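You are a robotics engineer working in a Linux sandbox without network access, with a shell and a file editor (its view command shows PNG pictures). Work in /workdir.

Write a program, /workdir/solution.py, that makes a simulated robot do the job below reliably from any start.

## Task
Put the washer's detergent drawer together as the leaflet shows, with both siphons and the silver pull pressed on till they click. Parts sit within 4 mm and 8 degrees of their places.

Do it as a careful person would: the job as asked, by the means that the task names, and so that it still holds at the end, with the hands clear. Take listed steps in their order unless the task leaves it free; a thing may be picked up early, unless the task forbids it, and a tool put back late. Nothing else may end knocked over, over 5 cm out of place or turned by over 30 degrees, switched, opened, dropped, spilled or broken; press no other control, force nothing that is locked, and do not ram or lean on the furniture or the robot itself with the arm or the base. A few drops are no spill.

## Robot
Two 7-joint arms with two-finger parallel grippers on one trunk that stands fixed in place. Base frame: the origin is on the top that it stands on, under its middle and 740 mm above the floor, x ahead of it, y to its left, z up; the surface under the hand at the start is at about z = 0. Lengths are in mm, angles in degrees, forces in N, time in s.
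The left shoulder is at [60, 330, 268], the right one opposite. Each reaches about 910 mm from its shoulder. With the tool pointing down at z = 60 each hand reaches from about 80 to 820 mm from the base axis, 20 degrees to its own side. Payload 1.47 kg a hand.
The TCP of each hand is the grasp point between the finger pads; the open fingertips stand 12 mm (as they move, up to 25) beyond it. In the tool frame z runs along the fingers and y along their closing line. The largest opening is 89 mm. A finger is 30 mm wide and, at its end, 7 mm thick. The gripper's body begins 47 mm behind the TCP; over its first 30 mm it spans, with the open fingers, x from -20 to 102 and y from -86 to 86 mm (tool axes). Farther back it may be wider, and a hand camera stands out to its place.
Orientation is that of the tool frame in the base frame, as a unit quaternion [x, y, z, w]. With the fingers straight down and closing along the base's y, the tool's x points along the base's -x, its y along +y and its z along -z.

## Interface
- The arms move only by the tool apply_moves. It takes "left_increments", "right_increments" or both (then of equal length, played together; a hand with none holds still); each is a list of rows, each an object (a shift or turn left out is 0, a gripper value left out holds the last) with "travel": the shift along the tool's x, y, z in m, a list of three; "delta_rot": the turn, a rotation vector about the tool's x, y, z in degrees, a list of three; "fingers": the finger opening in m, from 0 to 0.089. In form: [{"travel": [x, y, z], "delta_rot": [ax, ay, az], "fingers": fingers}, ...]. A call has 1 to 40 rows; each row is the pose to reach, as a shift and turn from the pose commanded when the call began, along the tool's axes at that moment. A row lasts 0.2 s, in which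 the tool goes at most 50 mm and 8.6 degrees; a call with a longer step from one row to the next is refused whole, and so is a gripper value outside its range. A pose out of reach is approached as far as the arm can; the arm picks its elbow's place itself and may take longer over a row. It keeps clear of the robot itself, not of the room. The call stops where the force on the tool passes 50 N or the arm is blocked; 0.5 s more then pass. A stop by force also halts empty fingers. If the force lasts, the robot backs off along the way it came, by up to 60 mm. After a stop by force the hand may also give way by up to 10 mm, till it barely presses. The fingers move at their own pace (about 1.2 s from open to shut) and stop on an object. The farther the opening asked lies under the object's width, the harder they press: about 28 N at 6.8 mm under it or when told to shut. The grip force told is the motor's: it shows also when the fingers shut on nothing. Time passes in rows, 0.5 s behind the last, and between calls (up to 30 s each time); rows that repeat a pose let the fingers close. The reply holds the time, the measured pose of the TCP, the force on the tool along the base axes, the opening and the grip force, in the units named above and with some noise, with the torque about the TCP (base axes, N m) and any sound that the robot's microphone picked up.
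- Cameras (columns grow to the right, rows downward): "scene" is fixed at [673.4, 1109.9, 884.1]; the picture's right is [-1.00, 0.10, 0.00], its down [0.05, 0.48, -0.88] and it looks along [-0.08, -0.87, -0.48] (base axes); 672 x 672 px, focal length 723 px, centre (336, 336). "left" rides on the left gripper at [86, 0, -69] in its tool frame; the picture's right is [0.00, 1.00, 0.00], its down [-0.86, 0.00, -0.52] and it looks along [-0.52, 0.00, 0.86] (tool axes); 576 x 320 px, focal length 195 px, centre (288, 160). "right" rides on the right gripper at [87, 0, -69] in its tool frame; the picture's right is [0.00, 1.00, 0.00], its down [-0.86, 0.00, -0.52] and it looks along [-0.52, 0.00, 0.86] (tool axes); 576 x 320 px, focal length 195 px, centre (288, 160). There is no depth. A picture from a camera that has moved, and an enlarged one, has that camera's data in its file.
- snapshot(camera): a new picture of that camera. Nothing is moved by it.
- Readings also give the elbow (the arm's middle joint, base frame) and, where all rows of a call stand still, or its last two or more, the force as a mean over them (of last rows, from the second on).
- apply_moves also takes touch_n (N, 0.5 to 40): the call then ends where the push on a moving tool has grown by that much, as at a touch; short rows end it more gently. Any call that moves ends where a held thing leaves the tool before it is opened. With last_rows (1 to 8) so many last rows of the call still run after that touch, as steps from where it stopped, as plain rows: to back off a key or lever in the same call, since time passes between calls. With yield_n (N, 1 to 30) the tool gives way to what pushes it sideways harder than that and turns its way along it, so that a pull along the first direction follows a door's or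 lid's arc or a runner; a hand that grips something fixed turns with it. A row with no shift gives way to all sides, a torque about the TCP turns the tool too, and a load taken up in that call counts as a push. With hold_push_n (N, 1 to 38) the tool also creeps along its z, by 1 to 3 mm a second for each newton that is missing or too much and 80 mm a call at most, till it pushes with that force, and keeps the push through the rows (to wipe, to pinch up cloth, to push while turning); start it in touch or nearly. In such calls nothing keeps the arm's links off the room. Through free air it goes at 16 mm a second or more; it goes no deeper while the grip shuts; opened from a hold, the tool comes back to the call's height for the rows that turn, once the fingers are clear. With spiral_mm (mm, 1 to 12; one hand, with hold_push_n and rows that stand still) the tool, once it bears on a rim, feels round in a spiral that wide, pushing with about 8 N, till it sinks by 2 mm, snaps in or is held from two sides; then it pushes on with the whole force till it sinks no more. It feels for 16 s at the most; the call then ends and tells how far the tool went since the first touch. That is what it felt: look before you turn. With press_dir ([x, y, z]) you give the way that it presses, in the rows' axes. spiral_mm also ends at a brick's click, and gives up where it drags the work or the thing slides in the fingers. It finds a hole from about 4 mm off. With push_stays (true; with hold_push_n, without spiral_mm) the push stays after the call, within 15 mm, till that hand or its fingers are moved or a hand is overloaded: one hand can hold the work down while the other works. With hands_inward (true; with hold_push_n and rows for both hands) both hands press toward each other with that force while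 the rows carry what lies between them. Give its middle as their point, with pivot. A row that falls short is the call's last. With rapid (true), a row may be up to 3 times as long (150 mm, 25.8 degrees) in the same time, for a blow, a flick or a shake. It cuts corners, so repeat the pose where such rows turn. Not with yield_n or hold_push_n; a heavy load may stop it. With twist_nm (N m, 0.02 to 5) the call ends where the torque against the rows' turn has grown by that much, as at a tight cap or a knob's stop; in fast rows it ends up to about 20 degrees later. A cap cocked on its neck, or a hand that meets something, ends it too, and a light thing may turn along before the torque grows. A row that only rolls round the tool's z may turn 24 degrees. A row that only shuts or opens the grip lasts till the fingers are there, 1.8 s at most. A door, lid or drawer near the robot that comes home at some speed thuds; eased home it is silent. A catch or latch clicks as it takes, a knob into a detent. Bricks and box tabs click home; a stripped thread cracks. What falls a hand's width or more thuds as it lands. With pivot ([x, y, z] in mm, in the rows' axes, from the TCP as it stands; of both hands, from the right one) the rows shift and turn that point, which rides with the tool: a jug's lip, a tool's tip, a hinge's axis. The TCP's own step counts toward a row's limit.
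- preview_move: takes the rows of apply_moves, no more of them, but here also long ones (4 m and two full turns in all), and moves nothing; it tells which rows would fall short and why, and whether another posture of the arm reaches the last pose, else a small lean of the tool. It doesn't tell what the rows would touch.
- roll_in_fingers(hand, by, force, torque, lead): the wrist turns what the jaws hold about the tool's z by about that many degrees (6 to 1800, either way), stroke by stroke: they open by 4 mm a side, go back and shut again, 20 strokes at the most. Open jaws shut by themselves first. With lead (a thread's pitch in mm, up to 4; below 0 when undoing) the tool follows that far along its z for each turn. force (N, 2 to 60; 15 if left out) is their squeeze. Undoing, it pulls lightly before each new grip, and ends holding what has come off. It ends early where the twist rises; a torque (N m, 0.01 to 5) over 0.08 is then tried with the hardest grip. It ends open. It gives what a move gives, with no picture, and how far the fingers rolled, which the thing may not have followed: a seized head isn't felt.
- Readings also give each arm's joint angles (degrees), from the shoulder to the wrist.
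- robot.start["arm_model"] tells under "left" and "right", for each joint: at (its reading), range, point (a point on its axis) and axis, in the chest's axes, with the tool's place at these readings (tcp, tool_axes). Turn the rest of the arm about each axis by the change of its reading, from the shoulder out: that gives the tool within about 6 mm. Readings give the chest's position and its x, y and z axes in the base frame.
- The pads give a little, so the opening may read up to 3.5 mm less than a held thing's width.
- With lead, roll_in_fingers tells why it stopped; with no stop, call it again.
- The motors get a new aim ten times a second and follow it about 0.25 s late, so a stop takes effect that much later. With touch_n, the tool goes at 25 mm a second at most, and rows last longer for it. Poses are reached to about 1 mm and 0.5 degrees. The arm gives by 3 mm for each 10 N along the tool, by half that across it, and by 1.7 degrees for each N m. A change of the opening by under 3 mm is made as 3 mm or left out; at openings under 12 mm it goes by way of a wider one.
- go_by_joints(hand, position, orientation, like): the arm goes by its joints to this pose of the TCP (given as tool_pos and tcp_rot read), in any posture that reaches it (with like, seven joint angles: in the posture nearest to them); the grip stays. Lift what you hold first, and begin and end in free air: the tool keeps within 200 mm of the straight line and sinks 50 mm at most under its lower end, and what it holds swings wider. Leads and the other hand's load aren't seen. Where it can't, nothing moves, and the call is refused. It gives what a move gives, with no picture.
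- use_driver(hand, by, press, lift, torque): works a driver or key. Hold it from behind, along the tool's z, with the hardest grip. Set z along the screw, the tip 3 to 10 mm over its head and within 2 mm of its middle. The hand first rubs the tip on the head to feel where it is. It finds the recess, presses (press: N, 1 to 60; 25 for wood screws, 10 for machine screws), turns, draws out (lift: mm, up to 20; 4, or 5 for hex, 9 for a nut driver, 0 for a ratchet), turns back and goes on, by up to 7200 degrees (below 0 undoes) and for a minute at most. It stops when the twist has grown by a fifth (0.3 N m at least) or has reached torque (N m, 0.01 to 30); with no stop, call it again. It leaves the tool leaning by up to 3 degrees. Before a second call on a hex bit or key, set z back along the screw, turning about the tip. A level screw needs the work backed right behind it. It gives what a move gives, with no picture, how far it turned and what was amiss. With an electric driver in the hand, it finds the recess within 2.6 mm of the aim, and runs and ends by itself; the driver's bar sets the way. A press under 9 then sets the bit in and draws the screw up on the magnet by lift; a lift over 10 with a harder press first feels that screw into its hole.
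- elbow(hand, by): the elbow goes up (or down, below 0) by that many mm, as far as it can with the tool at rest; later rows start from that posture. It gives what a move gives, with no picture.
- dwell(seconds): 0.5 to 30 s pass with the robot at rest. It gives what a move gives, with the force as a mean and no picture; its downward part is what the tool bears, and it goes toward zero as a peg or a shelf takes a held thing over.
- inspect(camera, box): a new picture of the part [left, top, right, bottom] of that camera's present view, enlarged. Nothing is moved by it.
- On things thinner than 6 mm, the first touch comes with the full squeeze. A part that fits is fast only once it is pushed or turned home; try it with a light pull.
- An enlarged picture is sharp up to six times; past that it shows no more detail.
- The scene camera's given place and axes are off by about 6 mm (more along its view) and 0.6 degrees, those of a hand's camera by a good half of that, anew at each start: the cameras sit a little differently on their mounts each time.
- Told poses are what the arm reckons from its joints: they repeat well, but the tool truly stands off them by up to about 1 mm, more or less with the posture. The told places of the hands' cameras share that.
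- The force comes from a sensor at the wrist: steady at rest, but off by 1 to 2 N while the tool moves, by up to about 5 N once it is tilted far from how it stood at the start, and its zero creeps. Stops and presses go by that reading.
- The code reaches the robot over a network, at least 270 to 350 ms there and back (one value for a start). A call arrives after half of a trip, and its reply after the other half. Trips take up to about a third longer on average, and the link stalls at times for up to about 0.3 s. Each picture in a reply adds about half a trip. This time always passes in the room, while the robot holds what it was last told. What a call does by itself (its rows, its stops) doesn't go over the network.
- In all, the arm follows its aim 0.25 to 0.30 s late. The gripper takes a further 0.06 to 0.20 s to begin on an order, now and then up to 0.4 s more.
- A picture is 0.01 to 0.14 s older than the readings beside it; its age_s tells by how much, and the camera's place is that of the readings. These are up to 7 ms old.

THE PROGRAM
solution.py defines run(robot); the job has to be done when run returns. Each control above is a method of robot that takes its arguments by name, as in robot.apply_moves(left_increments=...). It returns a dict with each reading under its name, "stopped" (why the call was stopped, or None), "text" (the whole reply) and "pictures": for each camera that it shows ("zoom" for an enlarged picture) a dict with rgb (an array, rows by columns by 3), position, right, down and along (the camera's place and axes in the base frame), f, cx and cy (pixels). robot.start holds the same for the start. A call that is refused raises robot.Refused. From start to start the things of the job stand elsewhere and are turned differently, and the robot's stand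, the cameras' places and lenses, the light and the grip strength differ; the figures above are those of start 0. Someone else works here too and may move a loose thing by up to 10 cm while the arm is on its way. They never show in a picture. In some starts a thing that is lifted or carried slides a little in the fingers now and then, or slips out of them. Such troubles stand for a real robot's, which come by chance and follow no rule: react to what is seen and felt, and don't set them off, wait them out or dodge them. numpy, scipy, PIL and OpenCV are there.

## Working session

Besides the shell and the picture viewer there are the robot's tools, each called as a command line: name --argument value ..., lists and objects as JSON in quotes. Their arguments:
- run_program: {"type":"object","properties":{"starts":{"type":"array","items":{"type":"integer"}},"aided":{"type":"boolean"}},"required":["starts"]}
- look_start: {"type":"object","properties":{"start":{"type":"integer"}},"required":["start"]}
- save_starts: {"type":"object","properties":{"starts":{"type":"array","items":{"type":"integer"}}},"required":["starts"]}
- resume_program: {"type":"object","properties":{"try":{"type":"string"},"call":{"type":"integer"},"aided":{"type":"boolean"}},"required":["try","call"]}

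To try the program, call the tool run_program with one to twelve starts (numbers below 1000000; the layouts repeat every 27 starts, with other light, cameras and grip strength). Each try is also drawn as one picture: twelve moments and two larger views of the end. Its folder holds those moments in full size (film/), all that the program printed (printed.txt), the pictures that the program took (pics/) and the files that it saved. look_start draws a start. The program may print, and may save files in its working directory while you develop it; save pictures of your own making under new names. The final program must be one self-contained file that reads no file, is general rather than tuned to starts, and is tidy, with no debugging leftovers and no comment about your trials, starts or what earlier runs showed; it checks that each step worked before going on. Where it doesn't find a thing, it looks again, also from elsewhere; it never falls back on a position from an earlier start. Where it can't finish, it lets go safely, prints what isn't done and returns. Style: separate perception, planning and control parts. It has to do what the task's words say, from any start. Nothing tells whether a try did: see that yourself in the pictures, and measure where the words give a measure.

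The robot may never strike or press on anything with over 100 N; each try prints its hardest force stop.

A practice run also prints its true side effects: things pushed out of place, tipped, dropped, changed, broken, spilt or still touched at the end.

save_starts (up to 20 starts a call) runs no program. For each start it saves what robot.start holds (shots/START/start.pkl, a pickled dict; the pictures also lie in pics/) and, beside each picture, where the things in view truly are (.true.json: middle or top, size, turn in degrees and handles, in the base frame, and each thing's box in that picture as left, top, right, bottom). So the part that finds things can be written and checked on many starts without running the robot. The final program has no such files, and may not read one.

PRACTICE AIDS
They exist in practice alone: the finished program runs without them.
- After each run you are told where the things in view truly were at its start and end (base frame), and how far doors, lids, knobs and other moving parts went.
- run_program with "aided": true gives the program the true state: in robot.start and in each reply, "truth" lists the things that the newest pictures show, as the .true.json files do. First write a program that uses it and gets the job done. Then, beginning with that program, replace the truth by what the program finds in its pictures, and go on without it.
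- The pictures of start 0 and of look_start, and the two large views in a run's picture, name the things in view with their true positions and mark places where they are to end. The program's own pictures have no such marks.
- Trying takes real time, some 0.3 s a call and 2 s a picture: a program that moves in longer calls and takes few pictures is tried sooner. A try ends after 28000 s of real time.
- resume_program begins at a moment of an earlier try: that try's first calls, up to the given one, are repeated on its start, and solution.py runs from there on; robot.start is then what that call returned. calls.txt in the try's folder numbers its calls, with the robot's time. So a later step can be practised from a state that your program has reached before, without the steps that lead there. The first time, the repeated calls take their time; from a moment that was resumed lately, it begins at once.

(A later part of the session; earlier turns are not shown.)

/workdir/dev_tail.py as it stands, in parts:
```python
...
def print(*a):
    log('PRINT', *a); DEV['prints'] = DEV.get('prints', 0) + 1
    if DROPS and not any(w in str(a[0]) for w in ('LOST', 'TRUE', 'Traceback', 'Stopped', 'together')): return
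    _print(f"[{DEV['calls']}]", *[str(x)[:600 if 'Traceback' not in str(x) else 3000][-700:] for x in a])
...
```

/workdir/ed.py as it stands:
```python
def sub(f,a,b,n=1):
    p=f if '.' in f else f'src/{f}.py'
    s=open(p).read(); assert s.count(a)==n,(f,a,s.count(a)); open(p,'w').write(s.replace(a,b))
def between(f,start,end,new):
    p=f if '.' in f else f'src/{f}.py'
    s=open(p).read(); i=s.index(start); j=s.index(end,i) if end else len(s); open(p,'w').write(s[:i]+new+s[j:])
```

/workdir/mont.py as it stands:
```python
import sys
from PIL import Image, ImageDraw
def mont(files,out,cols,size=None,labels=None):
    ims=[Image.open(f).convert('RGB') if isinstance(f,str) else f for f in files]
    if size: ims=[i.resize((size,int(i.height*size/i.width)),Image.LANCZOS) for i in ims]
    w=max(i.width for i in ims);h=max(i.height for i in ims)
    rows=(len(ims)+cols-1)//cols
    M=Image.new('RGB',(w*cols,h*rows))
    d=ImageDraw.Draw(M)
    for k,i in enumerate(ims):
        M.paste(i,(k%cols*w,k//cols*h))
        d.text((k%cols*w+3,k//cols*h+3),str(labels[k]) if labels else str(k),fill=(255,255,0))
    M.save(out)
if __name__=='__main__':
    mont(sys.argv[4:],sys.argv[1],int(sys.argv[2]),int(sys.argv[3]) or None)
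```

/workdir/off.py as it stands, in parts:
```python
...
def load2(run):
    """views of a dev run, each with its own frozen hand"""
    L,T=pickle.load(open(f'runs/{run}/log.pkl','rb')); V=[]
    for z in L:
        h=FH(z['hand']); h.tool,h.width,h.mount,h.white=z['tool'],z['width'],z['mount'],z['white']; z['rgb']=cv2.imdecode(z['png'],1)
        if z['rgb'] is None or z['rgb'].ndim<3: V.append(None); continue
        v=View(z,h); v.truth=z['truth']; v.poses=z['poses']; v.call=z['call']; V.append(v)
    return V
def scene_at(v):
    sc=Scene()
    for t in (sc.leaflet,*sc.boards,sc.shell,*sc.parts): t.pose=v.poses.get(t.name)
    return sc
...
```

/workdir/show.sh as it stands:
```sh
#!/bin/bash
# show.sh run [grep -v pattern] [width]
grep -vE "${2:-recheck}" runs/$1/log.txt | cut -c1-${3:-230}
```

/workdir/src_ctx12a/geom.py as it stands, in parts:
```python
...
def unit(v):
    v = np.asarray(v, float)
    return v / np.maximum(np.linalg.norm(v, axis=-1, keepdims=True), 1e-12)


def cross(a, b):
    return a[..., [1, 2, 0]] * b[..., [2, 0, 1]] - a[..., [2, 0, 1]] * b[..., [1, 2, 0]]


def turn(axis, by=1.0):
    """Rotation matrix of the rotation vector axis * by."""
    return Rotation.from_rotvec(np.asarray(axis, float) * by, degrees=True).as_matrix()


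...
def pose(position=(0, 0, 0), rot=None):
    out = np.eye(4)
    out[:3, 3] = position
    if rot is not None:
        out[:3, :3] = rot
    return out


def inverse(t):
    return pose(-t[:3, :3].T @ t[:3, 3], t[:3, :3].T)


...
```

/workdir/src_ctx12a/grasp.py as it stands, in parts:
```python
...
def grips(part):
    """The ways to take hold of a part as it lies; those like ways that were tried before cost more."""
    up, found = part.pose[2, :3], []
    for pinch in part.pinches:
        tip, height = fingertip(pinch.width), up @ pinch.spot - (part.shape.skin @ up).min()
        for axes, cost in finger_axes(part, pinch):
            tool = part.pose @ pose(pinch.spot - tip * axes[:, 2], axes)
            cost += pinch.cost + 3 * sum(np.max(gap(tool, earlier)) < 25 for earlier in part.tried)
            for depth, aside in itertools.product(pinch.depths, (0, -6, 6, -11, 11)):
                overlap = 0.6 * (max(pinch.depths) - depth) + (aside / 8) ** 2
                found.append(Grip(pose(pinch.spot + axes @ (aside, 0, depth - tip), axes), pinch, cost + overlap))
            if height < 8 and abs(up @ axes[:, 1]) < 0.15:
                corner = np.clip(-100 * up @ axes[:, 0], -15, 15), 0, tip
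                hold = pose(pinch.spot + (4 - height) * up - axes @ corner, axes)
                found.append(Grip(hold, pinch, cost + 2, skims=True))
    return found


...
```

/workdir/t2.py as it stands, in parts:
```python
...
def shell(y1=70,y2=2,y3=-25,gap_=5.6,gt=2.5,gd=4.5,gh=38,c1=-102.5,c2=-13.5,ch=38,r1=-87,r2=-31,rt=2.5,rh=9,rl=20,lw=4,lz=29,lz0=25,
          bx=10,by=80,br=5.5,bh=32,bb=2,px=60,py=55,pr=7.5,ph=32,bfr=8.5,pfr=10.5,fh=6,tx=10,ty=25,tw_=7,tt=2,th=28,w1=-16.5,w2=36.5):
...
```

```bash
cd /workdir; export OMP_NUM_THREADS=1 OPENBLAS_NUM_THREADS=1; sed -n 1,60p src/parts.py; python - <<'E'
exec(open('off.py').read())
V=load2('036_start1004')
ims=[Image.fromarray(V[i].rgb) for i in (83,84,85,88,95,97)]
mont(ims,'pics/m.png',3,560,list(range(6)))
sc=scene_at(V[88]); p=sc.parts[4]; print(inverse(sc.shell.pose)@p.pose)
E
```

```text
# ======================================================================================================================
# The things of the job
# ======================================================================================================================
SIDES = (-1, 1)
BOARD_TOP = 8
TABLE_MIDDLE = np.array([450, 0, 0])


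def _both(low, high):
    return (low, high), (-low, -high)


def _tube(outer, inner, zs, bevel):
    """The four walls of a rectangular tube, given by its outer and inner half sizes."""
    return ([Box((-outer[0], outer[0]), ys, zs, bevel) for ys in _both(inner[1], outer[1])]
            + [Box(xs, (-inner[1], inner[1]), zs, bevel) for xs in _both(inner[0], outer[0])])


def _shell():
    """Its frame: x across the lanes, y from the front wall to the posts, z up from its underside."""
    solids = _tube((85, 115), (82, 112), (0, 40), 0.3) + [Box((-82, 82), (-112, 112), (0, 4))]
    solids += [Box((x, x + 3), (-112, 112), (3, 40)) for x in (-18, 35)]
    for y, walls in ((70, (-82, -22)), (2, (-82, -22)), (-25, (38, 78))):
        solids += [Box((x, x + 4), (y + s * 2.6, y + s * 5.6), (3, 38), 0.5) for x in walls for s in SIDES]
    solids += [Box((-15, 35), (y - 1.5, y + 1.5), (27, 40), 0.5) for y in (-102.8, -13.2)]
    solids += [Box((x, x + 4), (-101.3, -14.7), (3, 33)) for x in (-15, 31)]
    solids += [Box((-70, -30), (y - 1.5, y + 1.5), (3, 12), 0.5) for y in (-85.3, -30.7)]
    for x, y, r in ((10, 78, 5), (60, 55, 7)):
        solids += [Rod(x, y, r, (8, 35), 1.5), Rod(x, y, r + 3.5, (3, 8))]
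    return Shape(solids + [Box((3, 17), (23, 27), (3, 32), 0.8)], pale=True)


def _board(half_width, rails):
    """A wooden board with rails, each given as middle, half length, half thickness and top."""
    return Shape([Box((-half_width, half_width), (-130, 130), (0, BOARD_TOP))]
                 + [Box((x - a, x + a), (y - b, y + b), (BOARD_TOP, top)) for x, y, a, b, top in rails], 6.0)


def _leaflet():
    sheet = Box((-210, 210), (0, 3), (0, 301), at=pose((0, -98, 4), turn(X, -30)))
    return Shape([sheet, Box((-210, 210), (-95, 96), (0, 2))], 8.0)


def _siphon(radius):
    return Shape([Rod(0, 0, radius, (0, 38), 0.2), Rod(0, 0, radius + 1.8, (38, 48), 1.2)], 2.0)


def _flap(half_width):
    return Shape([Box((-half_width, half_width), (-1.9, 1.9), (0, 53.6), 0.8)], 2.5)


def _sieve():
    frame = [Box(xs, (-1.9, 1.9), (0, 53.6), 0.6) for xs in _both(24, 31)]
    frame += [Box((-25, 25), (-1.9, 1.9), zs, 0.6) for zs in ((0, 4.5), (38, 53.6))]
    slats = [((x, s * 0.6, z), Z, s * Y) for x in range(-20, 21, 8) for z in (7, 16, 25, 34) for s in SIDES]
    return Shape(frame + [Box((-25, 25), (-0.5, 0.5), (4, 39))], 2.5, stripes=slats)


[[  1.    -0.    -0.01 -50.68]
 [ -0.01  -0.25  -0.97 -12.13]
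 [  0.     0.97  -0.25  18.73]
 [  0.     0.     0.     1.  ]]
```

View /workdir/pics/m.png

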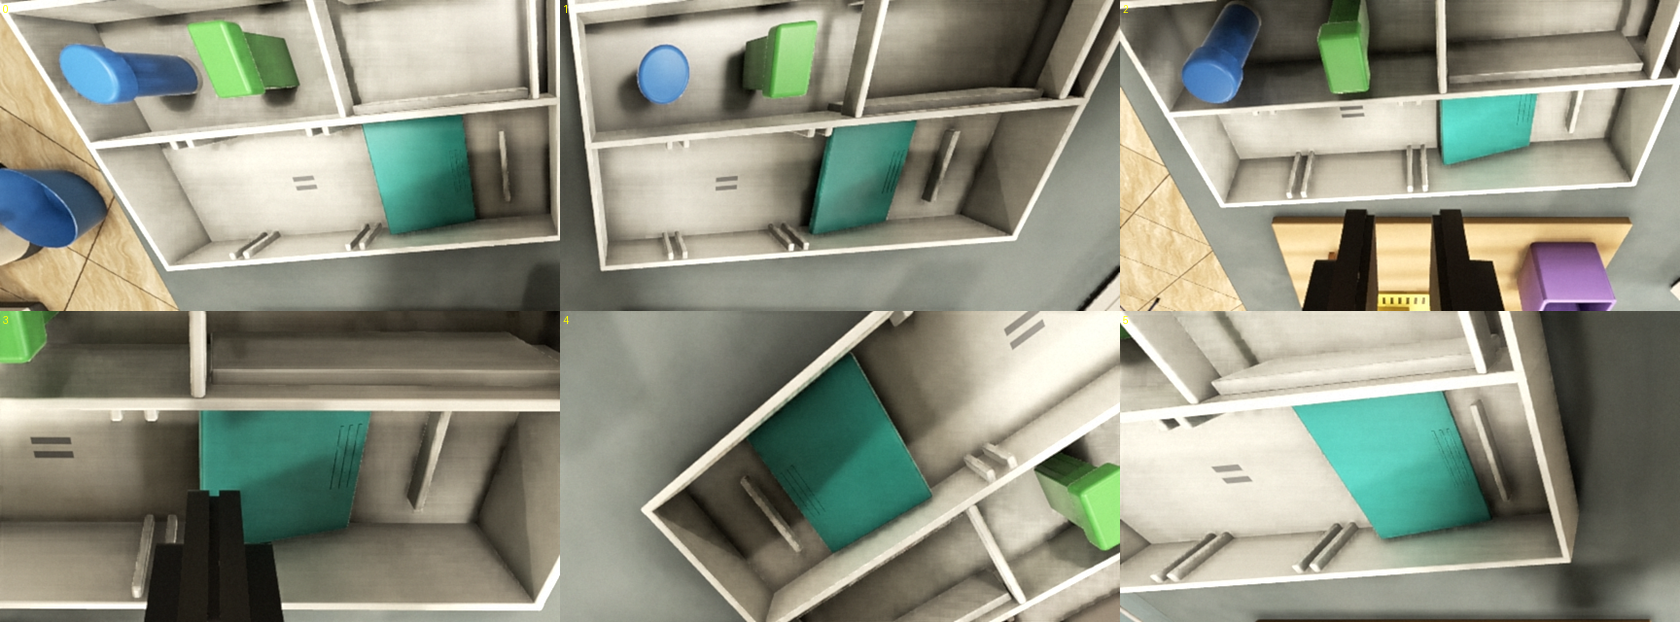

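```bash
cd /workdir; export OMP_NUM_THREADS=1 OPENBLAS_NUM_THREADS=1; python - <<'E'
exec(open('ed.py').read())
sub('grasp','''            if height < 8 and abs(up @ axes[:, 1]) < 0.15:
                corner = np.clip(-100 * up @ axes[:, 0], -15, 15), 0, tip
                hold = pose(pinch.spot + (4 - height) * up - axes @ corner, axes)
''','''            slope = up @ axes[:, 1]
            if abs(slope) < 0.4 and height - abs(slope) * pinch.width / 2 < 8:
                level = turn(unit(cross(up, axes[:, 1])), np.degrees(np.arcsin(slope))) @ axes
                corner = np.clip(-100 * up @ level[:, 0], -15, 15), 0, tip
                hold = pose(pinch.spot + (4 - height) * up - level @ corner, level)
''')
E
ls runs/036_start1004/*.pkl; python build.py dev sieve runs/036_start1004/state_357.pkl; cat t47.py
```

```text
runs/036_start1004/log.pkl
runs/036_start1004/state_114.pkl
runs/036_start1004/state_174.pkl
runs/036_start1004/state_214.pkl
runs/036_start1004/state_250.pkl
runs/036_start1004/state_357.pkl
runs/036_start1004/state_397.pkl
runs/036_start1004/state_448.pkl
runs/036_start1004/state_54.pkl
runs/036_start1004/state_572.pkl
runs/036_start1004/state_617.pkl
2653 lines
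"""planning regression over the layouts: t47.py srcdir half [idxs]"""
import sys
exec(open('t26.py').read().split("if __name__")[0].replace("open('off.py').read()","open('off.py').read().replace('src/',sys.argv[1]+'/')"))
runs={}
for r in sorted(glob.glob('runs/01[789]_start*')+glob.glob('runs/02[1-9]_start*')):
    if len(glob.glob(r+'/state_*'))>=1: runs[int(r.split('start')[1])%27]=r[5:]
for lay in sorted(runs)[int(sys.argv[2])::2]:
    out=[]
    for idx in map(int,sys.argv[3].split(',')) if len(sys.argv)>3 else range(10):
        run=runs[lay]; f=sorted(glob.glob(f'runs/{run}/state_*.pkl'),key=lambda s:int(s.split('_')[-1][:-4]))
        sc,A=setup(run,idx); p=sc.parts[idx]
        # pose as closely examined
        if 'L' not in globals() or L[0]!=run: L=(run,[(z['call'],z['poses']) for z in pickle.load(open(f'runs/{run}/log.pkl','rb'))[0]],open(f'runs/{run}/log.txt').read())
        import re
        m=re.search(r'CHECKPOINT '+p.name+r'.*?v(\d+) \d+s\] (plan|DRAG)',L[2],re.S)
        if m: p.pose=L[1][int(m[1])][1].get(p.name,p.pose)
        t0=time.time(); tr=plan_transfer(A.reaches(A.nearest(p.middle),p),p)
        out.append((f"{tr.reach.hand.name[0]}{'' if tr.leaving else 'P'}{tr.cost:.0f}" if tr else 'NONE')+(f'({time.time()-t0:.0f}s)' if time.time()-t0>10 else ''))
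    print(f'{lay:2}',*(f'{o:9}' for o in out),flush=True)
```

resume_program --try "036_start1004" --call 357 --aided true

```text
start 1004: the program ran to its end; ended at 878 s after 56 calls; force stops 0; side effects: none; picture: runs/037_start1004/film.png
truly, at the start (base frame, mm): detergent drawer shell middle [559.0, -57.0, 20.0], turned -85.0 degrees; teal flap middle [606.0, -248.0, 35.0], turned 93.0 degrees; dark sieve middle [612.0, -348.0, 35.0], turned 93.0 degrees; orange flap middle [615.0, 145.0, 35.0], turned 90.0 degrees; gel cup middle [445.0, 145.0, 32.0], turned 90.0 degrees; slotted cover middle [575.0, 216.0, 19.0], turned -91.0 degrees; release catch middle [572.0, 120.0, 32.0], turned -93.0 degrees; drawer front panel middle [435.0, -308.0, 43.0], turned 93.0 degrees; blue siphon middle [662.0, 204.0, 16.0], turned -79.0 degrees; pink siphon middle [691.0, 166.0, 12.0], turned 9.0 degrees; silver drawer pull middle [510.0, -281.0, 19.0], turned -22.0 degrees; panel board middle [534.0, -303.0, 11.0], turned 93.0 degrees; insert board middle [530.0, 195.0, 11.0], turned 90.0 degrees; detergent drawer leaflet middle [210.0, -3.0, 133.0], turned 84.0 degrees
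truly, at the end (base frame, mm): detergent drawer shell middle [560.0, -60.0, 20.0], turned -85.0 degrees; teal flap middle [558.0, -10.0, 31.0], turned -86.0 degrees; dark sieve middle [612.0, -348.0, 35.0], turned 93.0 degrees; orange flap middle [540.0, -122.0, 31.0], turned 95.0 degrees; gel cup middle [445.0, 145.0, 32.0], turned 90.0 degrees; slotted cover middle [575.0, 216.0, 19.0], turned -91.0 degrees; release catch middle [586.0, -68.0, 28.0], turned -85.0 degrees; drawer front panel middle [435.0, -308.0, 43.0], turned 93.0 degrees; blue siphon middle [639.0, -63.0, 32.0], turned 62.0 degrees; pink siphon middle [620.0, -115.0, 32.0], turned -26.0 degrees; silver drawer pull middle [510.0, -281.0, 19.0], turned -22.0 degrees; panel board middle [534.0, -303.0, 11.0], turned 93.0 degrees
[411] Stopped: dev stop.
[413] Not fitted: dark sieve, slotted cover, gel cup, front panel, silver pull.
[413] TRUE worst 344.2 mm dark sieve, 178 deg; off: ['dark sieve', 'slotted cover', 'gel cup', 'front panel', 'silver pull'] real 795s
```

```bash
cd /workdir; export OMP_NUM_THREADS=1 OPENBLAS_NUM_THREADS=1; ./show.sh 037_start1004 'recheck|settled|in view' 200 | head -40; (timeout 560 python t47.py src 0 0,1,2,6,9 > o0.txt & timeout 560 python t47.py src_ctx12a 0 0,1,2,6,9 > o1.txt; wait); paste o0.txt o1.txt
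```

```text
[357 v1 763s] CHECKPOINT teal flap real 656s
[364 v4 773s] find teal flap 38 0.80 [2.45 2.45 2.45 2.41] |T d=[ 0.5 0.9 -0.4] tilt 75/104 dyaw -0.2
[364 v4 773s] mark teal flap [0.11 3.9 ]
[366 v6 773s] plan right PASS cost 26.9 grip 9.7 w54 pick tilt 0 open 64 c1.6 skims True
[370 v7 789s] confirm teal flap 0.79 [-0.3 0.08 -0.41 -0.02 0.05 0.04] |T d=[ 0.2 1. -0.8] tilt 105/104 dyaw -0.1
[371 v7 792s] down [ 0.08 -0.72 -0.17 -0.09 0.47 0. ]
[373 v7 797s] skim [-0.12 -0.72 4.33 0.33 0.08 -0. ] [0.3 0. 0.1]
[374 v7 799s] shut 52.00 [-1.2 -0.7 3.9]
[376 v8 801s] held 0.81 52.00 [ 0.38 -0.54 2.4 0.05 -1.44 0.33] |T d=[-1.2 0.8 -1. ] tilt 105/104 dyaw -0.5
[376 v8 801s] meeting [453.39 -12.21 141.66] [-0.18 0.79 -0.58] [-0.18 -0.79 -0.58] 62.00 0.00 15.76
[380 v9 808s] held 0.64 51.70 [ 0.39 0.13 -0.18 -0.11 -0.97 0.04] |T d=[ 0.9 1.1 -0.2] tilt 54/54 dyaw 1.5
[384 v10 819s] offered teal flap 0.85 [-1.1 -1.82 0.65 -0.2 -0.9 -0.64] |T d=[0.8 0.3 0.5] tilt 54/54 dyaw 0.8
[386 v10 823s] over [ 0.11 -0.12 -0.32 0.35 -0.07 0.05] [ 1.2 -0.2 -0.2]
[387 v10 826s] shut 62.60 [0.5 0.1 0.1]
[390 v11 831s] held 0.83 62.60 [-0.49 0.61 0.2 0.19 -0.02 0.18] |T d=[-0.1 0. 0.3] tilt 54/54 dyaw 0.5
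[394 v12 838s] held 0.83 62.60 [-0.25 0.06 -0.15 0.15 -0.1 0.25] |T d=[0.2 0.1 0.5] tilt 0/0 dyaw 1.4
[395 v13 838s] follow shell 0.79 [ 0.06 -0.88 -0.04 0.01 0.01 0.21] |T d=[0.2 0.9 0.3] tilt 0/0 dyaw 0.1
[398 v14 845s] held 0.84 62.60 [-0.3 0.08 0.01 0.19 -0.25 0.26] |T d=[-0.4 0.5 -0.2] tilt 0/1 dyaw 0.6
[399 v15 845s] follow shell 0.76 [-0.37 -0.06 -0.1 0.01 0.01 0.02] |T d=[-0.1 0.8 0.2] tilt 0/0 dyaw 0.1
[406 v15 862s] lead 30.35 [ 0.2 -0.1 -0.2] [ -0.38 0.07 -30.35 0.23 0.12 0.09]
[407 v15 869s] in -0.45 [0.4 0.2 1.8] [-0.29 0.15 0.45 0.11 0.23 0.09]
[410 v16 873s] follow shell 0.76 [ 0.27 0.16 0.04 0. 0.01 -0.19] |T d=[0.1 1. 0.2] tilt 0/0 dyaw -0.1
[411 v17 873s] glance teal flap 0.83 [ 0.2 -0.31 -0.72 -0.13 -0.17 -0.26] |T d=[-0. 0.7 -0.6] tilt 0/0 dyaw 0.7
[411 v17 873s] CHECK teal flap True [0.28 -0.72 0.34]
[411 v17 873s] PRINT Stopped: dev stop.
[413 v17 878s] PRINT Not fitted: dark sieve, slotted cover, gel cup, front panel, silver pull.
[413 v17 878s] PRINT TRUE worst 344.2 mm dark sieve, 178 deg; off: [dark sieve slotted cover gel cup front panel silver pull] real 795s
[413 v17 878s] END real 795s
 0 l10       lP16(28s) l3        l6        r5       	 0 l10       lP16(27s) l3        l6        r5       
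 2 l11       l12       lP21(35s) l4        rP14(21s)	 2 l11       l12       lP21(35s) l4        rP14(20s)
 4 l12       lP28(48s) l3        l4        l11      	 4 l12       lP28(48s) l3        l4        l11      
 6 l12       l12       l6        l5        rP20(44s)	 6 l12       l12       l6        l5        rP20(45s)
 8 l14       lP13(26s) lP22(45s) l10       r5       	 8 l14       lP13(25s) lP22(45s) l10       r5       
10 l14(34s)  l13       lP22(52s) l6        l11      	10 l14(34s)  l13       lP22(52s) l6        l11      
12 l12       l13       l4        l5        r6       	12 l12       l13       l4        l5        r6       
14 l13       l10       l4        l6        r7       	14 l13       l10       l4        l6        r7       
16 l10       l11       l20(60s)  l3        r4       	16 l10       l11       l20(58s)  l3        r4       
18 l11       lP14(17s) l3        l3        r5       	18 l11       lP14(17s) l3        l3        r5       
20 r13       rP24(53s) r3        r7        r24(15s) 	20 r13       rP24(53s) r3        r7        r24(15s) 
```

```bash
cd /workdir; cp -r src src_ctx12b; python build.py final; awk 'length>120' solution.py; grep -n "log(\|DEBUG\|truth\|# dev" solution.py; cp solution.py final_ctx12b.py; python -m pyflakes solution.py 2>&1 | head
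```

```text
2498 lines
565:        return np.log(cv2.GaussianBlur(self.rgb.astype(np.float32), (0, 0), 0.8) + 20)
769:        sigma, kept = 1.3 ** round(np.log(max(sigma, 1.0)) / np.log(1.3)), self.maps[k]
python3.13: No module named pyflakes
```

run_program --starts '[1032,1033,1034,1035,1036,1037,1038,1039,1040,1046]'

```text
start 1032: the program ran to its end; ended at 1225 s after 632 calls; force stops 0; side effects: none; picture: runs/038_start1032/film.png
truly, at the start (base frame, mm): detergent drawer shell middle [555.0, -35.0, 20.0], turned 91.0 degrees; teal flap middle [596.0, -265.0, 35.0], turned 90.0 degrees; dark sieve middle [596.0, -365.0, 35.0], turned 90.0 degrees; orange flap middle [615.0, 145.0, 35.0], turned 90.0 degrees; gel cup middle [445.0, 145.0, 32.0], turned 90.0 degrees; slotted cover middle [418.0, 245.0, 25.0], turned -11.0 degrees; release catch middle [639.0, 167.0, 32.0], turned -93.0 degrees; drawer front panel middle [396.0, -438.0, 35.0], turned 154.0 degrees; blue siphon middle [549.0, 198.0, 18.0], turned -142.0 degrees; pink siphon middle [589.0, 250.0, 20.0], turned 69.0 degrees; silver drawer pull middle [674.0, -338.0, 16.0], turned -95.0 degrees; insert board middle [530.0, 195.0, 11.0], turned 90.0 degrees; detergent drawer leaflet middle [216.0, 51.0, 133.0], turned 89.0 degrees
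truly, at the end (base frame, mm): detergent drawer shell middle [560.0, -37.0, 20.0], turned 91.0 degrees; teal flap middle [559.0, -88.0, 31.0], turned 91.0 degrees; dark sieve middle [492.0, -89.0, 31.0], turned 91.0 degrees; orange flap middle [584.0, 23.0, 31.0], turned 91.0 degrees; gel cup middle [620.0, -87.0, 28.0], turned 91.0 degrees; slotted cover middle [618.0, -26.0, 44.0], turned -89.0 degrees; release catch middle [534.0, -27.0, 28.0], turned -88.0 degrees; drawer front panel middle [679.0, -34.0, 36.0], turned 91.0 degrees; blue siphon middle [482.0, -29.0, 32.0], turned -117.0 degrees; pink siphon middle [504.0, 22.0, 32.0], turned 72.0 degrees; silver drawer pull middle [689.0, -34.0, 60.0], turned 91.0 degrees; panel board middle [521.0, -315.0, 11.0], turned 90.0 degrees
The release catch: it doesn't find its way in.
The drawer is put together.

start 1033: the program ran to its end; ended at 1186 s after 634 calls; force stops 0; side effects: none; picture: runs/038_start1033/film.png
truly, at the start (base frame, mm): detergent drawer shell middle [521.0, -24.0, 20.0], turned 96.0 degrees; teal flap middle [610.0, -209.0, 35.0], turned 93.0 degrees; dark sieve middle [614.0, -309.0, 35.0], turned 93.0 degrees; orange flap middle [605.0, 188.0, 35.0], turned 89.0 degrees; gel cup middle [446.0, 172.0, 32.0], turned -136.0 degrees; slotted cover middle [447.0, 290.0, 27.0], turned 89.0 degrees; release catch middle [643.0, 263.0, 32.0], turned -5.0 degrees; drawer front panel middle [438.0, -267.0, 43.0], turned 93.0 degrees; blue siphon middle [566.0, 240.0, 18.0], turned 31.0 degrees; pink siphon middle [520.0, 232.0, 20.0], turned -98.0 degrees; silver drawer pull middle [488.0, -263.0, 19.0], turned 97.0 degrees; insert board middle [521.0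, 239.0, 11.0], turned 89.0 degrees; panel board middle [537.0, -263.0, 11.0], turned 93.0 degrees; detergent drawer leaflet middle [212.0, -26.0, 133.0], turned 91.0 degrees
truly, at the end (base frame, mm): detergent drawer shell middle [521.0, -23.0, 20.0], turned 96.0 degrees; teal flap middle [525.0, -73.0, 31.0], turned 96.0 degrees; dark sieve middle [458.0, -80.0, 31.0], turned 96.0 degrees; orange flap middle [539.0, 39.0, 31.0], turned -83.0 degrees; gel cup middle [585.0, -65.0, 28.0], turned 96.0 degrees; slotted cover middle [578.0, -7.0, 44.0], turned 96.0 degrees; release catch middle [495.0, -16.0, 28.0], turned -83.0 degrees; drawer front panel middle [640.0, -10.0, 36.0], turned 96.0 degrees; blue siphon middle [443.0, -22.0, 32.0], turned 20.0 degrees; pink siphon middle [460.0, 30.0, 32.0], turned 180.0 degrees; silver drawer pull middle [649.0, -9.0, 60.0], turned 96.0 degrees
Not fitted: slotted cover.

start 1034: the program ran to its end; ended at 946 s after 509 calls; force stops 0; side effects: none; picture: runs/038_start1034/film.png
truly, at the start (base frame, mm): detergent drawer shell middle [530.0, 22.0, 20.0], turned 91.0 degrees; teal flap middle [602.0, -166.0, 35.0], turned 89.0 degrees; dark sieve middle [600.0, -266.0, 35.0], turned 89.0 degrees; orange flap middle [615.0, 245.0, 35.0], turned 90.0 degrees; gel cup middle [445.0, 245.0, 32.0], turned 90.0 degrees; slotted cover middle [677.0, 195.0, 16.0], turned 6.0 degrees; release catch middle [696.0, 309.0, 7.0], turned -60.0 degrees; drawer front panel middle [456.0, -229.0, 43.0], turned -94.0 degrees; blue siphon middle [620.0, 350.0, 18.0], turned -1.0 degrees; pink siphon middle [528.0, 318.0, 20.0], turned -155.0 degrees; silver drawer pull middle [545.0, -314.0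, 19.0], turned 115.0 degrees; panel board middle [526.0, -215.0, 11.0], turned 89.0 degrees; insert board middle [530.0, 295.0, 11.0], turned 90.0 degrees; detergent drawer leaflet middle [199.0, 35.0, 133.0], turned 92.0 degrees
truly, at the end (base frame, mm): detergent drawer shell middle [531.0, 22.0, 20.0], turned 91.0 degrees; teal flap middle [530.0, -28.0, 31.0], turned 91.0 degrees; dark sieve middle [462.0, -29.0, 31.0], turned 91.0 degrees; orange flap middle [555.0, 83.0, 31.0], turned 91.0 degrees; gel cup middle [590.0, -27.0, 28.0], turned 91.0 degrees; slotted cover middle [589.0, 34.0, 44.0], turned -89.0 degrees; release catch middle [506.0, 32.0, 28.0], turned -89.0 degrees; drawer front panel middle [650.0, 24.0, 36.0], turned 91.0 degrees; blue siphon middle [453.0, 30.0, 32.0], turned 33.0 degrees; pink siphon middle [475.0, 81.0, 32.0], turned 78.0 degrees; silver drawer pull middle [660.0, 25.0, 60.0], turned 91.0 degrees; insert board middle [530.0, 295.0, 11.0], turned 90.0 degrees
The drawer is put together.

start 1035: the program ran to its end; ended at 1292 s after 686 calls; force stops 0; side effects: none; picture: runs/038_start1035/film.png
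truly, at the start (base frame, mm): detergent drawer shell middle [568.0, -64.0, 20.0], turned 164.0 degrees; teal flap middle [605.0, -270.0, 35.0], turned 90.0 degrees; dark sieve middle [605.0, -370.0, 35.0], turned 90.0 degrees; orange flap middle [615.0, 145.0, 35.0], turned 90.0 degrees; gel cup middle [445.0, 145.0, 32.0], turned 90.0 degrees; slotted cover middle [437.0, 240.0, 27.0], turned 18.0 degrees; release catch middle [690.0, 323.0, 7.0], turned 126.0 degrees; drawer front panel middle [388.0, -434.0, 35.0], turned 134.0 degrees; blue siphon middle [612.0, 215.0, 18.0], turned -149.0 degrees; pink siphon middle [577.0, 148.0, 20.0], turned 61.0 degrees; silver drawer pull middle [544.0, -288.0, 19.0], turned -91.0 degrees; panel board middle [530.0, -320.0, 11.0], turned 90.0 degrees; detergent drawer leaflet middle [201.0, -40.0, 133.0], turned 78.0 degrees; insert board middle [530.0, 195.0, 11.0], turned 90.0 degrees
truly, at the end (base frame, mm): detergent drawer shell middle [571.0, -66.0, 20.0], turned 165.0 degrees; teal flap middle [619.0, -81.0, 31.0], turned 165.0 degrees; dark sieve middle [600.0, -146.0, 31.0], turned 165.0 degrees; orange flap middle [520.0, -26.0, 31.0], turned -15.0 degrees; gel cup middle [635.0, -23.0, 28.0], turned 165.0 degrees; slotted cover middle [576.0, -8.0, 44.0], turned -15.0 degrees; release catch middle [555.0, -88.0, 28.0], turned -15.0 degrees; drawer front panel middle [602.0, 49.0, 36.0], turned 165.0 degrees; blue siphon middle [541.0, -139.0, 32.0], turned 45.0 degrees; pink siphon middle [499.0, -104.0, 32.0], turned 105.0 degrees; silver drawer pull middle [604.0, 58.0, 60.0], turned 165.0 degrees; detergent drawer leaflet middle [201.0, -40.0, 133.0], turned 78.0 degrees; panel board middle [530.0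, -320.0, 11.0], turned 90.0 degrees
The release catch: it doesn't find its way in.
The release catch: it doesn't find its way in.
The release catch: it doesn't find its way in.
The drawer is put together.

start 1036: the program ran to its end; ended at 1244 s after 593 calls; force stops 0; side effects: none; picture: runs/038_start1036/film.png
truly, at the start (base frame, mm): detergent drawer shell middle [542.0, 44.0, 20.0], turned 101.0 degrees; teal flap middle [614.0, -168.0, 35.0], turned 96.0 degrees; dark sieve middle [625.0, -267.0, 35.0], turned 96.0 degrees; orange flap middle [615.0, 245.0, 35.0], turned 90.0 degrees; gel cup middle [470.0, 208.0, 32.0], turned -166.0 degrees; slotted cover middle [417.0, 339.0, 25.0], turned 119.0 degrees; release catch middle [686.0, 304.0, 7.0], turned 93.0 degrees; drawer front panel middle [447.0, -236.0, 43.0], turned 96.0 degrees; blue siphon middle [554.0, 307.0, 18.0], turned -15.0 degrees; pink siphon middle [606.0, 317.0, 20.0], turned -149.0 degrees; silver drawer pull middle [525.0, -295.0, 19.0], turned -55.0 degrees; detergent drawer leaflet middle [220.0, -77.0, 133.0], turned 93.0 degrees; panel board middle [545.0, -225.0, 11.0], turned 96.0 degrees; insert board middle [530.0, 295.0, 11.0], turned 90.0 degrees
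truly, at the end (base frame, mm): detergent drawer shell middle [542.0, 44.0, 20.0], turned 102.0 degrees; teal flap middle [550.0, -6.0, 31.0], turned 101.0 degrees; dark sieve middle [484.0, -20.0, 31.0], turned 101.0 degrees; orange flap middle [554.0, 108.0, 31.0], turned 101.0 degrees; gel cup middle [609.0, 7.0, 28.0], turned 101.0 degrees; slotted cover middle [597.0, 65.0, 44.0], turned 102.0 degrees; release catch middle [516.0, 48.0, 28.0], turned 102.0 degrees; drawer front panel middle [658.0, 68.0, 36.0], turned 102.0 degrees; blue siphon middle [464.0, 38.0, 32.0], turned -129.0 degrees; pink siphon middle [476.0, 91.0, 32.0], turned 48.0 degrees; silver drawer pull middle [668.0, 70.0, 60.0], turned 102.0 degrees
The drawer is put together.

start 1037: the program ran to its end; ended at 960 s after 520 calls; force stops 0; side effects: none; picture: runs/038_start1037/film.png
truly, at the start (base frame, mm): detergent drawer shell middle [519.0, -75.0, 20.0], turned 88.0 degrees; teal flap middle [621.0, -268.0, 35.0], turned 94.0 degrees; dark sieve middle [627.0, -368.0, 35.0], turned 94.0 degrees; orange flap middle [615.0, 145.0, 35.0], turned 90.0 degrees; gel cup middle [514.0, 116.0, 32.0], turned 0.0 degrees; slotted cover middle [473.0, 240.0, 27.0], turned -84.0 degrees; release catch middle [560.0, 201.0, 32.0], turned -11.0 degrees; drawer front panel middle [450.0, -329.0, 43.0], turned 94.0 degrees; blue siphon middle [498.0, 174.0, 18.0], turned 41.0 degrees; pink siphon middle [450.0, 171.0, 20.0], turned -52.0 degrees; silver drawer pull middle [521.0, -241.0, 19.0], turned 114.0 degrees; detergent drawer leaflet middle [219.0, 23.0, 133.0], turned 82.0 degrees; panel board middle [549.0, -323.0, 11.0], turned 94.0 degrees; insert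 board middle [530.0, 195.0, 11.0], turned 90.0 degrees
truly, at the end (base frame, mm): detergent drawer shell middle [519.0, -73.0, 20.0], turned 88.0 degrees; teal flap middle [516.0, -123.0, 31.0], turned 88.0 degrees; dark sieve middle [447.0, -120.0, 31.0], turned 88.0 degrees; orange flap middle [546.0, -14.0, 31.0], turned 88.0 degrees; gel cup middle [575.0, -126.0, 28.0], turned 88.0 degrees; slotted cover middle [577.0, -65.0, 44.0], turned -92.0 degrees; release catch middle [494.0, -62.0, 28.0], turned 88.0 degrees; drawer front panel middle [638.0, -77.0, 36.0], turned 88.0 degrees; blue siphon middle [441.0, -61.0, 32.0], turned -148.0 degrees; pink siphon middle [466.0, -11.0, 32.0], turned 90.0 degrees; silver drawer pull middle [648.0, -77.0, 60.0], turned 88.0 degrees
The drawer is put together.

start 1038: the program ran to its end; ended at 1238 s after 678 calls; force stops 0; side effects: none; picture: runs/038_start1038/film.png
truly, at the start (base frame, mm): detergent drawer shell middle [526.0, 29.0, 20.0], turned 101.0 degrees; teal flap middle [614.0, -149.0, 35.0], turned 92.0 degrees; dark sieve middle [618.0, -249.0, 35.0], turned 92.0 degrees; orange flap middle [609.0, 230.0, 35.0], turned 88.0 degrees; gel cup middle [477.0, 222.0, 32.0], turned -32.0 degrees; slotted cover middle [456.0, 305.0, 25.0], turned 86.0 degrees; release catch middle [643.0, 246.0, 32.0], turned -31.0 degrees; drawer front panel middle [426.0, -208.0, 43.0], turned -86.0 degrees; blue siphon middle [574.0, 266.0, 18.0], turned -19.0 degrees; pink siphon middle [622.0, 317.0, 20.0], turned -15.0 degrees; silver drawer pull middle [538.0, -230.0, 19.0], turned 167.0 degrees; detergent drawer leaflet middle [215.0, -20.0, 133.0], turned 95.0 degrees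; insert board middle [527.0, 284.0, 11.0], turned 88.0 degrees; panel board middle [541.0, -202.0, 11.0], turned 92.0 degrees
truly, at the end (base frame, mm): detergent drawer shell middle [524.0, 32.0, 20.0], turned 102.0 degrees; teal flap middle [533.0, -18.0, 31.0], turned 103.0 degrees; dark sieve middle [466.0, -33.0, 31.0], turned 103.0 degrees; orange flap middle [536.0, 96.0, 31.0], turned 102.0 degrees; gel cup middle [592.0, -4.0, 28.0], turned -77.0 degrees; slotted cover middle [578.0, 54.0, 44.0], turned 102.0 degrees; release catch middle [498.0, 36.0, 28.0], turned 103.0 degrees; drawer front panel middle [640.0, 57.0, 36.0], turned 102.0 degrees; blue siphon middle [445.0, 25.0, 32.0], turned 33.0 degrees; pink siphon middle [457.0, 78.0, 32.0], turned 26.0 degrees; silver drawer pull middle [649.0, 59.0, 60.0], turned 102.0 degrees
The front panel: it doesn't find its way in.
The silver pull: the arm finds no way there.
Not fitted: gel cup.

start 1039: the program ran to its end; ended at 2163 s after 1052 calls; force stops 0; side effects: none; picture: runs/038_start1039/film.png
truly, at the start (base frame, mm): detergent drawer shell middle [498.0, -35.0, 20.0], turned 90.0 degrees; teal flap middle [610.0, -209.0, 35.0], turned 99.0 degrees; dark sieve middle [626.0, -308.0, 35.0], turned 99.0 degrees; orange flap middle [615.0, 195.0, 35.0], turned 90.0 degrees; gel cup middle [449.0, 219.0, 32.0], turned 144.0 degrees; slotted cover middle [455.0, 295.0, 27.0], turned 90.0 degrees; release catch middle [545.0, 108.0, 7.0], turned 30.0 degrees; drawer front panel middle [542.0, -372.0, 43.0], turned -52.0 degrees; blue siphon middle [608.0, 300.0, 18.0], turned 129.0 degrees; pink siphon middle [580.0, 233.0, 20.0], turned -43.0 degrees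; silver drawer pull middle [504.0, -212.0, 19.0], turned 100.0 degrees; detergent drawer leaflet middle [235.0, -108.0, 133.0], turned 85.0 degrees; panel board middle [544.0, -271.0, 11.0], turned 99.0 degrees; insert board middle [530.0, 245.0, 11.0], turned 90.0 degrees
truly, at the end (base frame, mm): detergent drawer shell middle [501.0, -37.0, 20.0], turned 91.0 degrees; teal flap middle [500.0, -87.0, 31.0], turned 91.0 degrees; dark sieve middle [431.0, -87.0, 31.0], turned 91.0 degrees; orange flap middle [525.0, 23.0, 31.0], turned 91.0 degrees; gel cup middle [560.0, -86.0, 28.0], turned 90.0 degrees; slotted cover middle [559.0, -26.0, 44.0], turned 91.0 degrees; release catch middle [476.0, -27.0, 28.0], turned -89.0 degrees; drawer front panel middle [690.0, -235.0, 10.0], turned 13.0 degrees; blue siphon middle [423.0, -28.0, 32.0], turned 36.0 degrees; pink siphon middle [445.0, 22.0, 32.0], turned -19.0 degrees; silver drawer pull middle [497.0, -213.0, 19.0], turned 104.0 degrees
The pink siphon: it has swung round in the fingers.
The release catch: the approach was stopped in row 5 (right hand): the force on the tool changed by as much as was asked; the commanded pose now lies on the row's line, as far along as the tool got.
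The release catch: the swing was stopped (right hand): the held thing left the tool; the commanded pose is now the measured one.
The front panel: the swing was stopped (right hand): the held thing left the tool; the commanded pose is now the measured one.
The front panel: the lift was stopped in row 4 (right hand): the held thing left the tool; the commanded pose is now the measured one.
The front panel: the front panel isn't to be seen.
The front panel: the front panel isn't to be seen.
The front panel: the front panel isn't to be seen.
The front panel: the front panel isn't to be seen.
The front panel: the front panel isn't to be seen.
The front panel: the front panel isn't to be seen.
Stopped: the front panel won't go in.
Not fitted: front panel, silver pull.

start 1040: the program ran to its end; ended at 983 s after 531 calls; force stops 0; side effects: none; picture: runs/038_start1040/film.png
truly, at the start (base frame, mm): detergent drawer shell middle [537.0, 95.0, 20.0], turned 89.0 degrees; teal flap middle [620.0, -118.0, 35.0], turned 93.0 degrees; dark sieve middle [626.0, -218.0, 35.0], turned 93.0 degrees; orange flap middle [615.0, 295.0, 35.0], turned 90.0 degrees; gel cup middle [445.0, 295.0, 32.0], turned 90.0 degrees; slotted cover middle [415.0, 388.0, 24.0], turned -118.0 degrees; release catch middle [502.0, 302.0, 32.0], turned 139.0 degrees; drawer front panel middle [563.0, -114.0, 43.0], turned -70.0 degrees; blue siphon middle [650.0, 234.0, 15.0], turned -97.0 degrees; pink siphon middle [561.0, 269.0, 20.0], turned -56.0 degrees; silver drawer pull middle [565.0, -267.0, 19.0], turned 44.0 degrees; panel board middle [548.0, -172.0, 11.0], turned 93.0 degrees; detergent drawer leaflet middle [230.0, 2.0, 133.0], turned 73.0 degrees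; insert board middle [530.0, 345.0, 11.0], turned 90.0 degrees
truly, at the end (base frame, mm): detergent drawer shell middle [539.0, 93.0, 20.0], turned 89.0 degrees; teal flap middle [536.0, 43.0, 31.0], turned 89.0 degrees; dark sieve middle [468.0, 44.0, 31.0], turned 89.0 degrees; orange flap middle [565.0, 153.0, 31.0], turned 89.0 degrees; gel cup middle [597.0, 42.0, 28.0], turned 89.0 degrees; slotted cover middle [598.0, 103.0, 44.0], turned -91.0 degrees; release catch middle [514.0, 104.0, 28.0], turned 89.0 degrees; drawer front panel middle [658.0, 92.0, 36.0], turned 89.0 degrees; blue siphon middle [461.0, 104.0, 32.0], turned 62.0 degrees; pink siphon middle [485.0, 154.0, 32.0], turned -96.0 degrees; silver drawer pull middle [668.0, 92.0, 60.0], turned 89.0 degrees; insert board middle [530.0, 345.0, 11.0], turned 90.0 degrees
The drawer is put together.

start 1046: the program ran to its end; ended at 1017 s after 515 calls; force stops 0; side effects: none; picture: runs/038_start1046/film.png
truly, at the start (base frame, mm): detergent drawer shell middle [536.0, -267.0, 20.0], turned 92.0 degrees; teal flap middle [338.0, -315.0, 35.0], turned 6.0 degrees; dark sieve middle [239.0, -326.0, 35.0], turned 6.0 degrees; orange flap middle [738.0, -305.0, 35.0], turned 1.0 degrees; gel cup middle [734.0, -135.0, 32.0], turned 1.0 degrees; slotted cover middle [828.0, -127.0, 26.0], turned 108.0 degrees; release catch middle [698.0, -338.0, 32.0], turned -107.0 degrees; drawer front panel middle [269.0, -148.0, 43.0], turned 6.0 degrees; blue siphon middle [797.0, -187.0, 18.0], turned -152.0 degrees; pink siphon middle [728.0, -265.0, 20.0], turned 43.0 degrees; silver drawer pull middle [165.0, -248.0, 18.0], turned 52.0 degrees; insert board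 middle [786.0, -218.0, 11.0], turned 1.0 degrees; detergent drawer leaflet middle [495.0, 102.0, 133.0], turned -19.0 degrees; panel board middle [280.0, -246.0, 11.0], turned 6.0 degrees
truly, at the end (base frame, mm): detergent drawer shell middle [538.0, -264.0, 20.0], turned 91.0 degrees; teal flap middle [537.0, -313.0, 31.0], turned 91.0 degrees; dark sieve middle [469.0, -315.0, 31.0], turned 92.0 degrees; orange flap middle [561.0, -203.0, 31.0], turned 91.0 degrees; gel cup middle [597.0, -313.0, 28.0], turned 91.0 degrees; slotted cover middle [595.0, -251.0, 44.0], turned 91.0 degrees; release catch middle [512.0, -254.0, 28.0], turned -88.0 degrees; drawer front panel middle [657.0, -260.0, 36.0], turned 91.0 degrees; blue siphon middle [459.0, -256.0, 32.0], turned 34.0 degrees; pink siphon middle [481.0, -205.0, 32.0], turned -61.0 degrees; silver drawer pull middle [666.0, -260.0, 60.0], turned 91.0 degrees; panel board middle [280.0, -246.0, 11.0], turned 6.0 degrees
The drawer is put together.
```

```bash
cd /workdir; cmp solution.py final_ctx12b.py && echo same; cat ver30.py | cut -c1-260; cat endpics.py; ls runs/038_start1033 runs/038_start1033/film; ls runs/038_start1033/pics | wc -l; ls runs/038_start1033/pics | tail -6; tail -30 runs/038_start1033/calls.txt | cut -c1-200
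```

```text
same
import numpy as np
# shell, teal, sieve, orange, cup, cover, catch, panel, blue, pink, pull : x y z yaw
D={
1009:"542 43 20 102;551 -6 31 102;484 -20 31 102;554 107 31 102;610 6 28 102;596 65 44 -78;516 47 28 102;658 68 36 102;464 36 32 0;476 90 32 0;667 70 60 102",
1010:"521 -76 20 88;517 -126 31 88;449 -124 31 -92;549 -17 31 -92;578 -129 28 88;580 -69 44 -92;497 -65 28 88;640 -81 36 88;443 -63 32 0;468 -14 32 0;649 -81 60 88",
1011:"530 28 20 101;538 -21 31 101;471 -33 31 101;543 91 31 101;596 -10 28 -79;586 49 44 100;504 33 28 -79;647 50 36 101;452 24 32 0;465 77 32 0;657 52 60 101",
1012:"498 -35 20 91;497 -85 31 91;429 -86 31 91;522 26 31 91;558 -83 28 91;556 -24 44 91;473 -25 28 91;617 -34 36 91;420 -26 32 0;442 24 32 0;627 -34 60 91",
1013:"537 96 20 89;534 46 31 89;466 48 31 89;564 155 31 89;595 45 28 88;596 105 44 -91;512 107 28 -91;656 93 36 89;460 107 32 0;484 157 32 0;666 93 60 89",
1014:"538 -72 20 81;528 -120 31 80;461 -110 31 80;572 -16 31 81;587 -130 28 -99;596 -72 44 81;515 -58 28 -99;655 -92 36 81;462 -50 32 0;493 -4 32 0;664 -93 60 81",
1015:"533 19 20 -102;545 67 31 78;612 53 31 78;496 -35 31 78;486 80 28 78;474 21 44 78;555 4 28 -102;417 43 36 -102;607 -7 32 0;574 -51 32 0;408 45 60 -102",
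1016:"515 28 20 95;517 -23 31 95;449 -27 31 95;535 90 31 94;577 -16 28 -85;572 43 44 -86;489 36 28 -86;633 37 36 95;436 31 32 0;455 83 32 0;643 38 60 95",
1017:"532 -81 20 97;537 -132 31 97;469 -140 31 97;550 -19 31 97;596 -124 28 97;589 -65 44 -83;506 -75 28 97;650 -67 36 97;454 -81 32 0;470 -28 32 0;660 -66 60 97",
1018:"569 144 20 79;557 96 31 79;491 109 31 -101;604 198 31 79;616 83 28 -101;628 143 44 79;546 158 28 -102;686 121 36 79;494 169 32 0;526 214 32 0;695 119 60 79"}
S=dict(teal=(-50,2,30.8),sieve=(-50,70,30.8),orange=(60,-25,30.8),cup=(-50,-58,28),cover=(10,-58,44),catch=(10,25,28),panel=(0,-118.05,36),blue=(10,78,32),pink=(60,55,32),pull=(0,-126.9,60))
for k,s in D.items():
    a=np.array([r.split() for r in s.split(';')],float); c,s_=np.cos(np.radians(a[0,3])),np.sin(np.radians(a[0,3])); R=np.array([[c,-s_,0],[s_,c,0],[0,0,1]])
    e={n:np.linalg.norm((r[:3]-a[0,:3]*(1,1,0))@R-S[n]) for n,r in zip(S,a[1:])}
    y=max(abs((r[3]-a[0,3]+90)%180-90) for n,r in zip(S,a[1:]) if n not in('blue','pink'))
    w=max(e,key=e.get); print(k,f'worst {e[w]:.1f} mm ({w}), turn {y:.0f} deg')
import sys,glob
from mont import mont
rs=sorted(glob.glob(f'runs/{sys.argv[1]}_start*'))
fs=[sorted(glob.glob(r+'/pics/*.png'),key=lambda f:int(f.split('/')[-1].split('_')[0]))[int(sys.argv[2])] for r in rs]
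mont(fs,'pics/m.png',3,640,[r.split('start')[1] for r in rs])
runs/038_start1033:
calls.txt
film
film.png
pics
printed.txt
solution.py

runs/038_start1033/film:
00_0s.png
01_38s.png
02_92s.png
03_130s.png
04_226s.png
05_312s.png
06_388s.png
07_536s.png
08_736s.png
09_909s.png
10_1066s.png
11_1186s.png
446
682_right.json
682_right.png
684_right.json
684_right.png
686_right.json
686_right.png
605 1134.8 s snapshot
606 1136.3 s go_by_joints
607 1136.8 s snapshot
608 1141.1 s go_by_joints
609 1141.5 s inspect
610 1143.6 s go_by_joints
611 1144.0 s inspect
612 1146.6 s go_by_joints
613 1147.1 s inspect
614 1150.9 s snapshot
615 1151.4 s snapshot
616 1154.3 s go_by_joints
617 1154.8 s inspect
618 1156.7 s go_by_joints
619 1157.1 s inspect
620 1159.7 s go_by_joints
621 1160.1 s inspect
622 1162.7 s snapshot
623 1163.2 s snapshot
624 1165.9 s go_by_joints
625 1167.8 s apply_moves
626 1168.2 s snapshot
627 1170.9 s go_by_joints
628 1171.2 s snapshot
629 1175.6 s go_by_joints
630 1176.0 s snapshot
631 1177.8 s go_by_joints
632 1178.2 s snapshot
633 1183.5 s go_by_joints
634 1186.1 s go_by_joints
```

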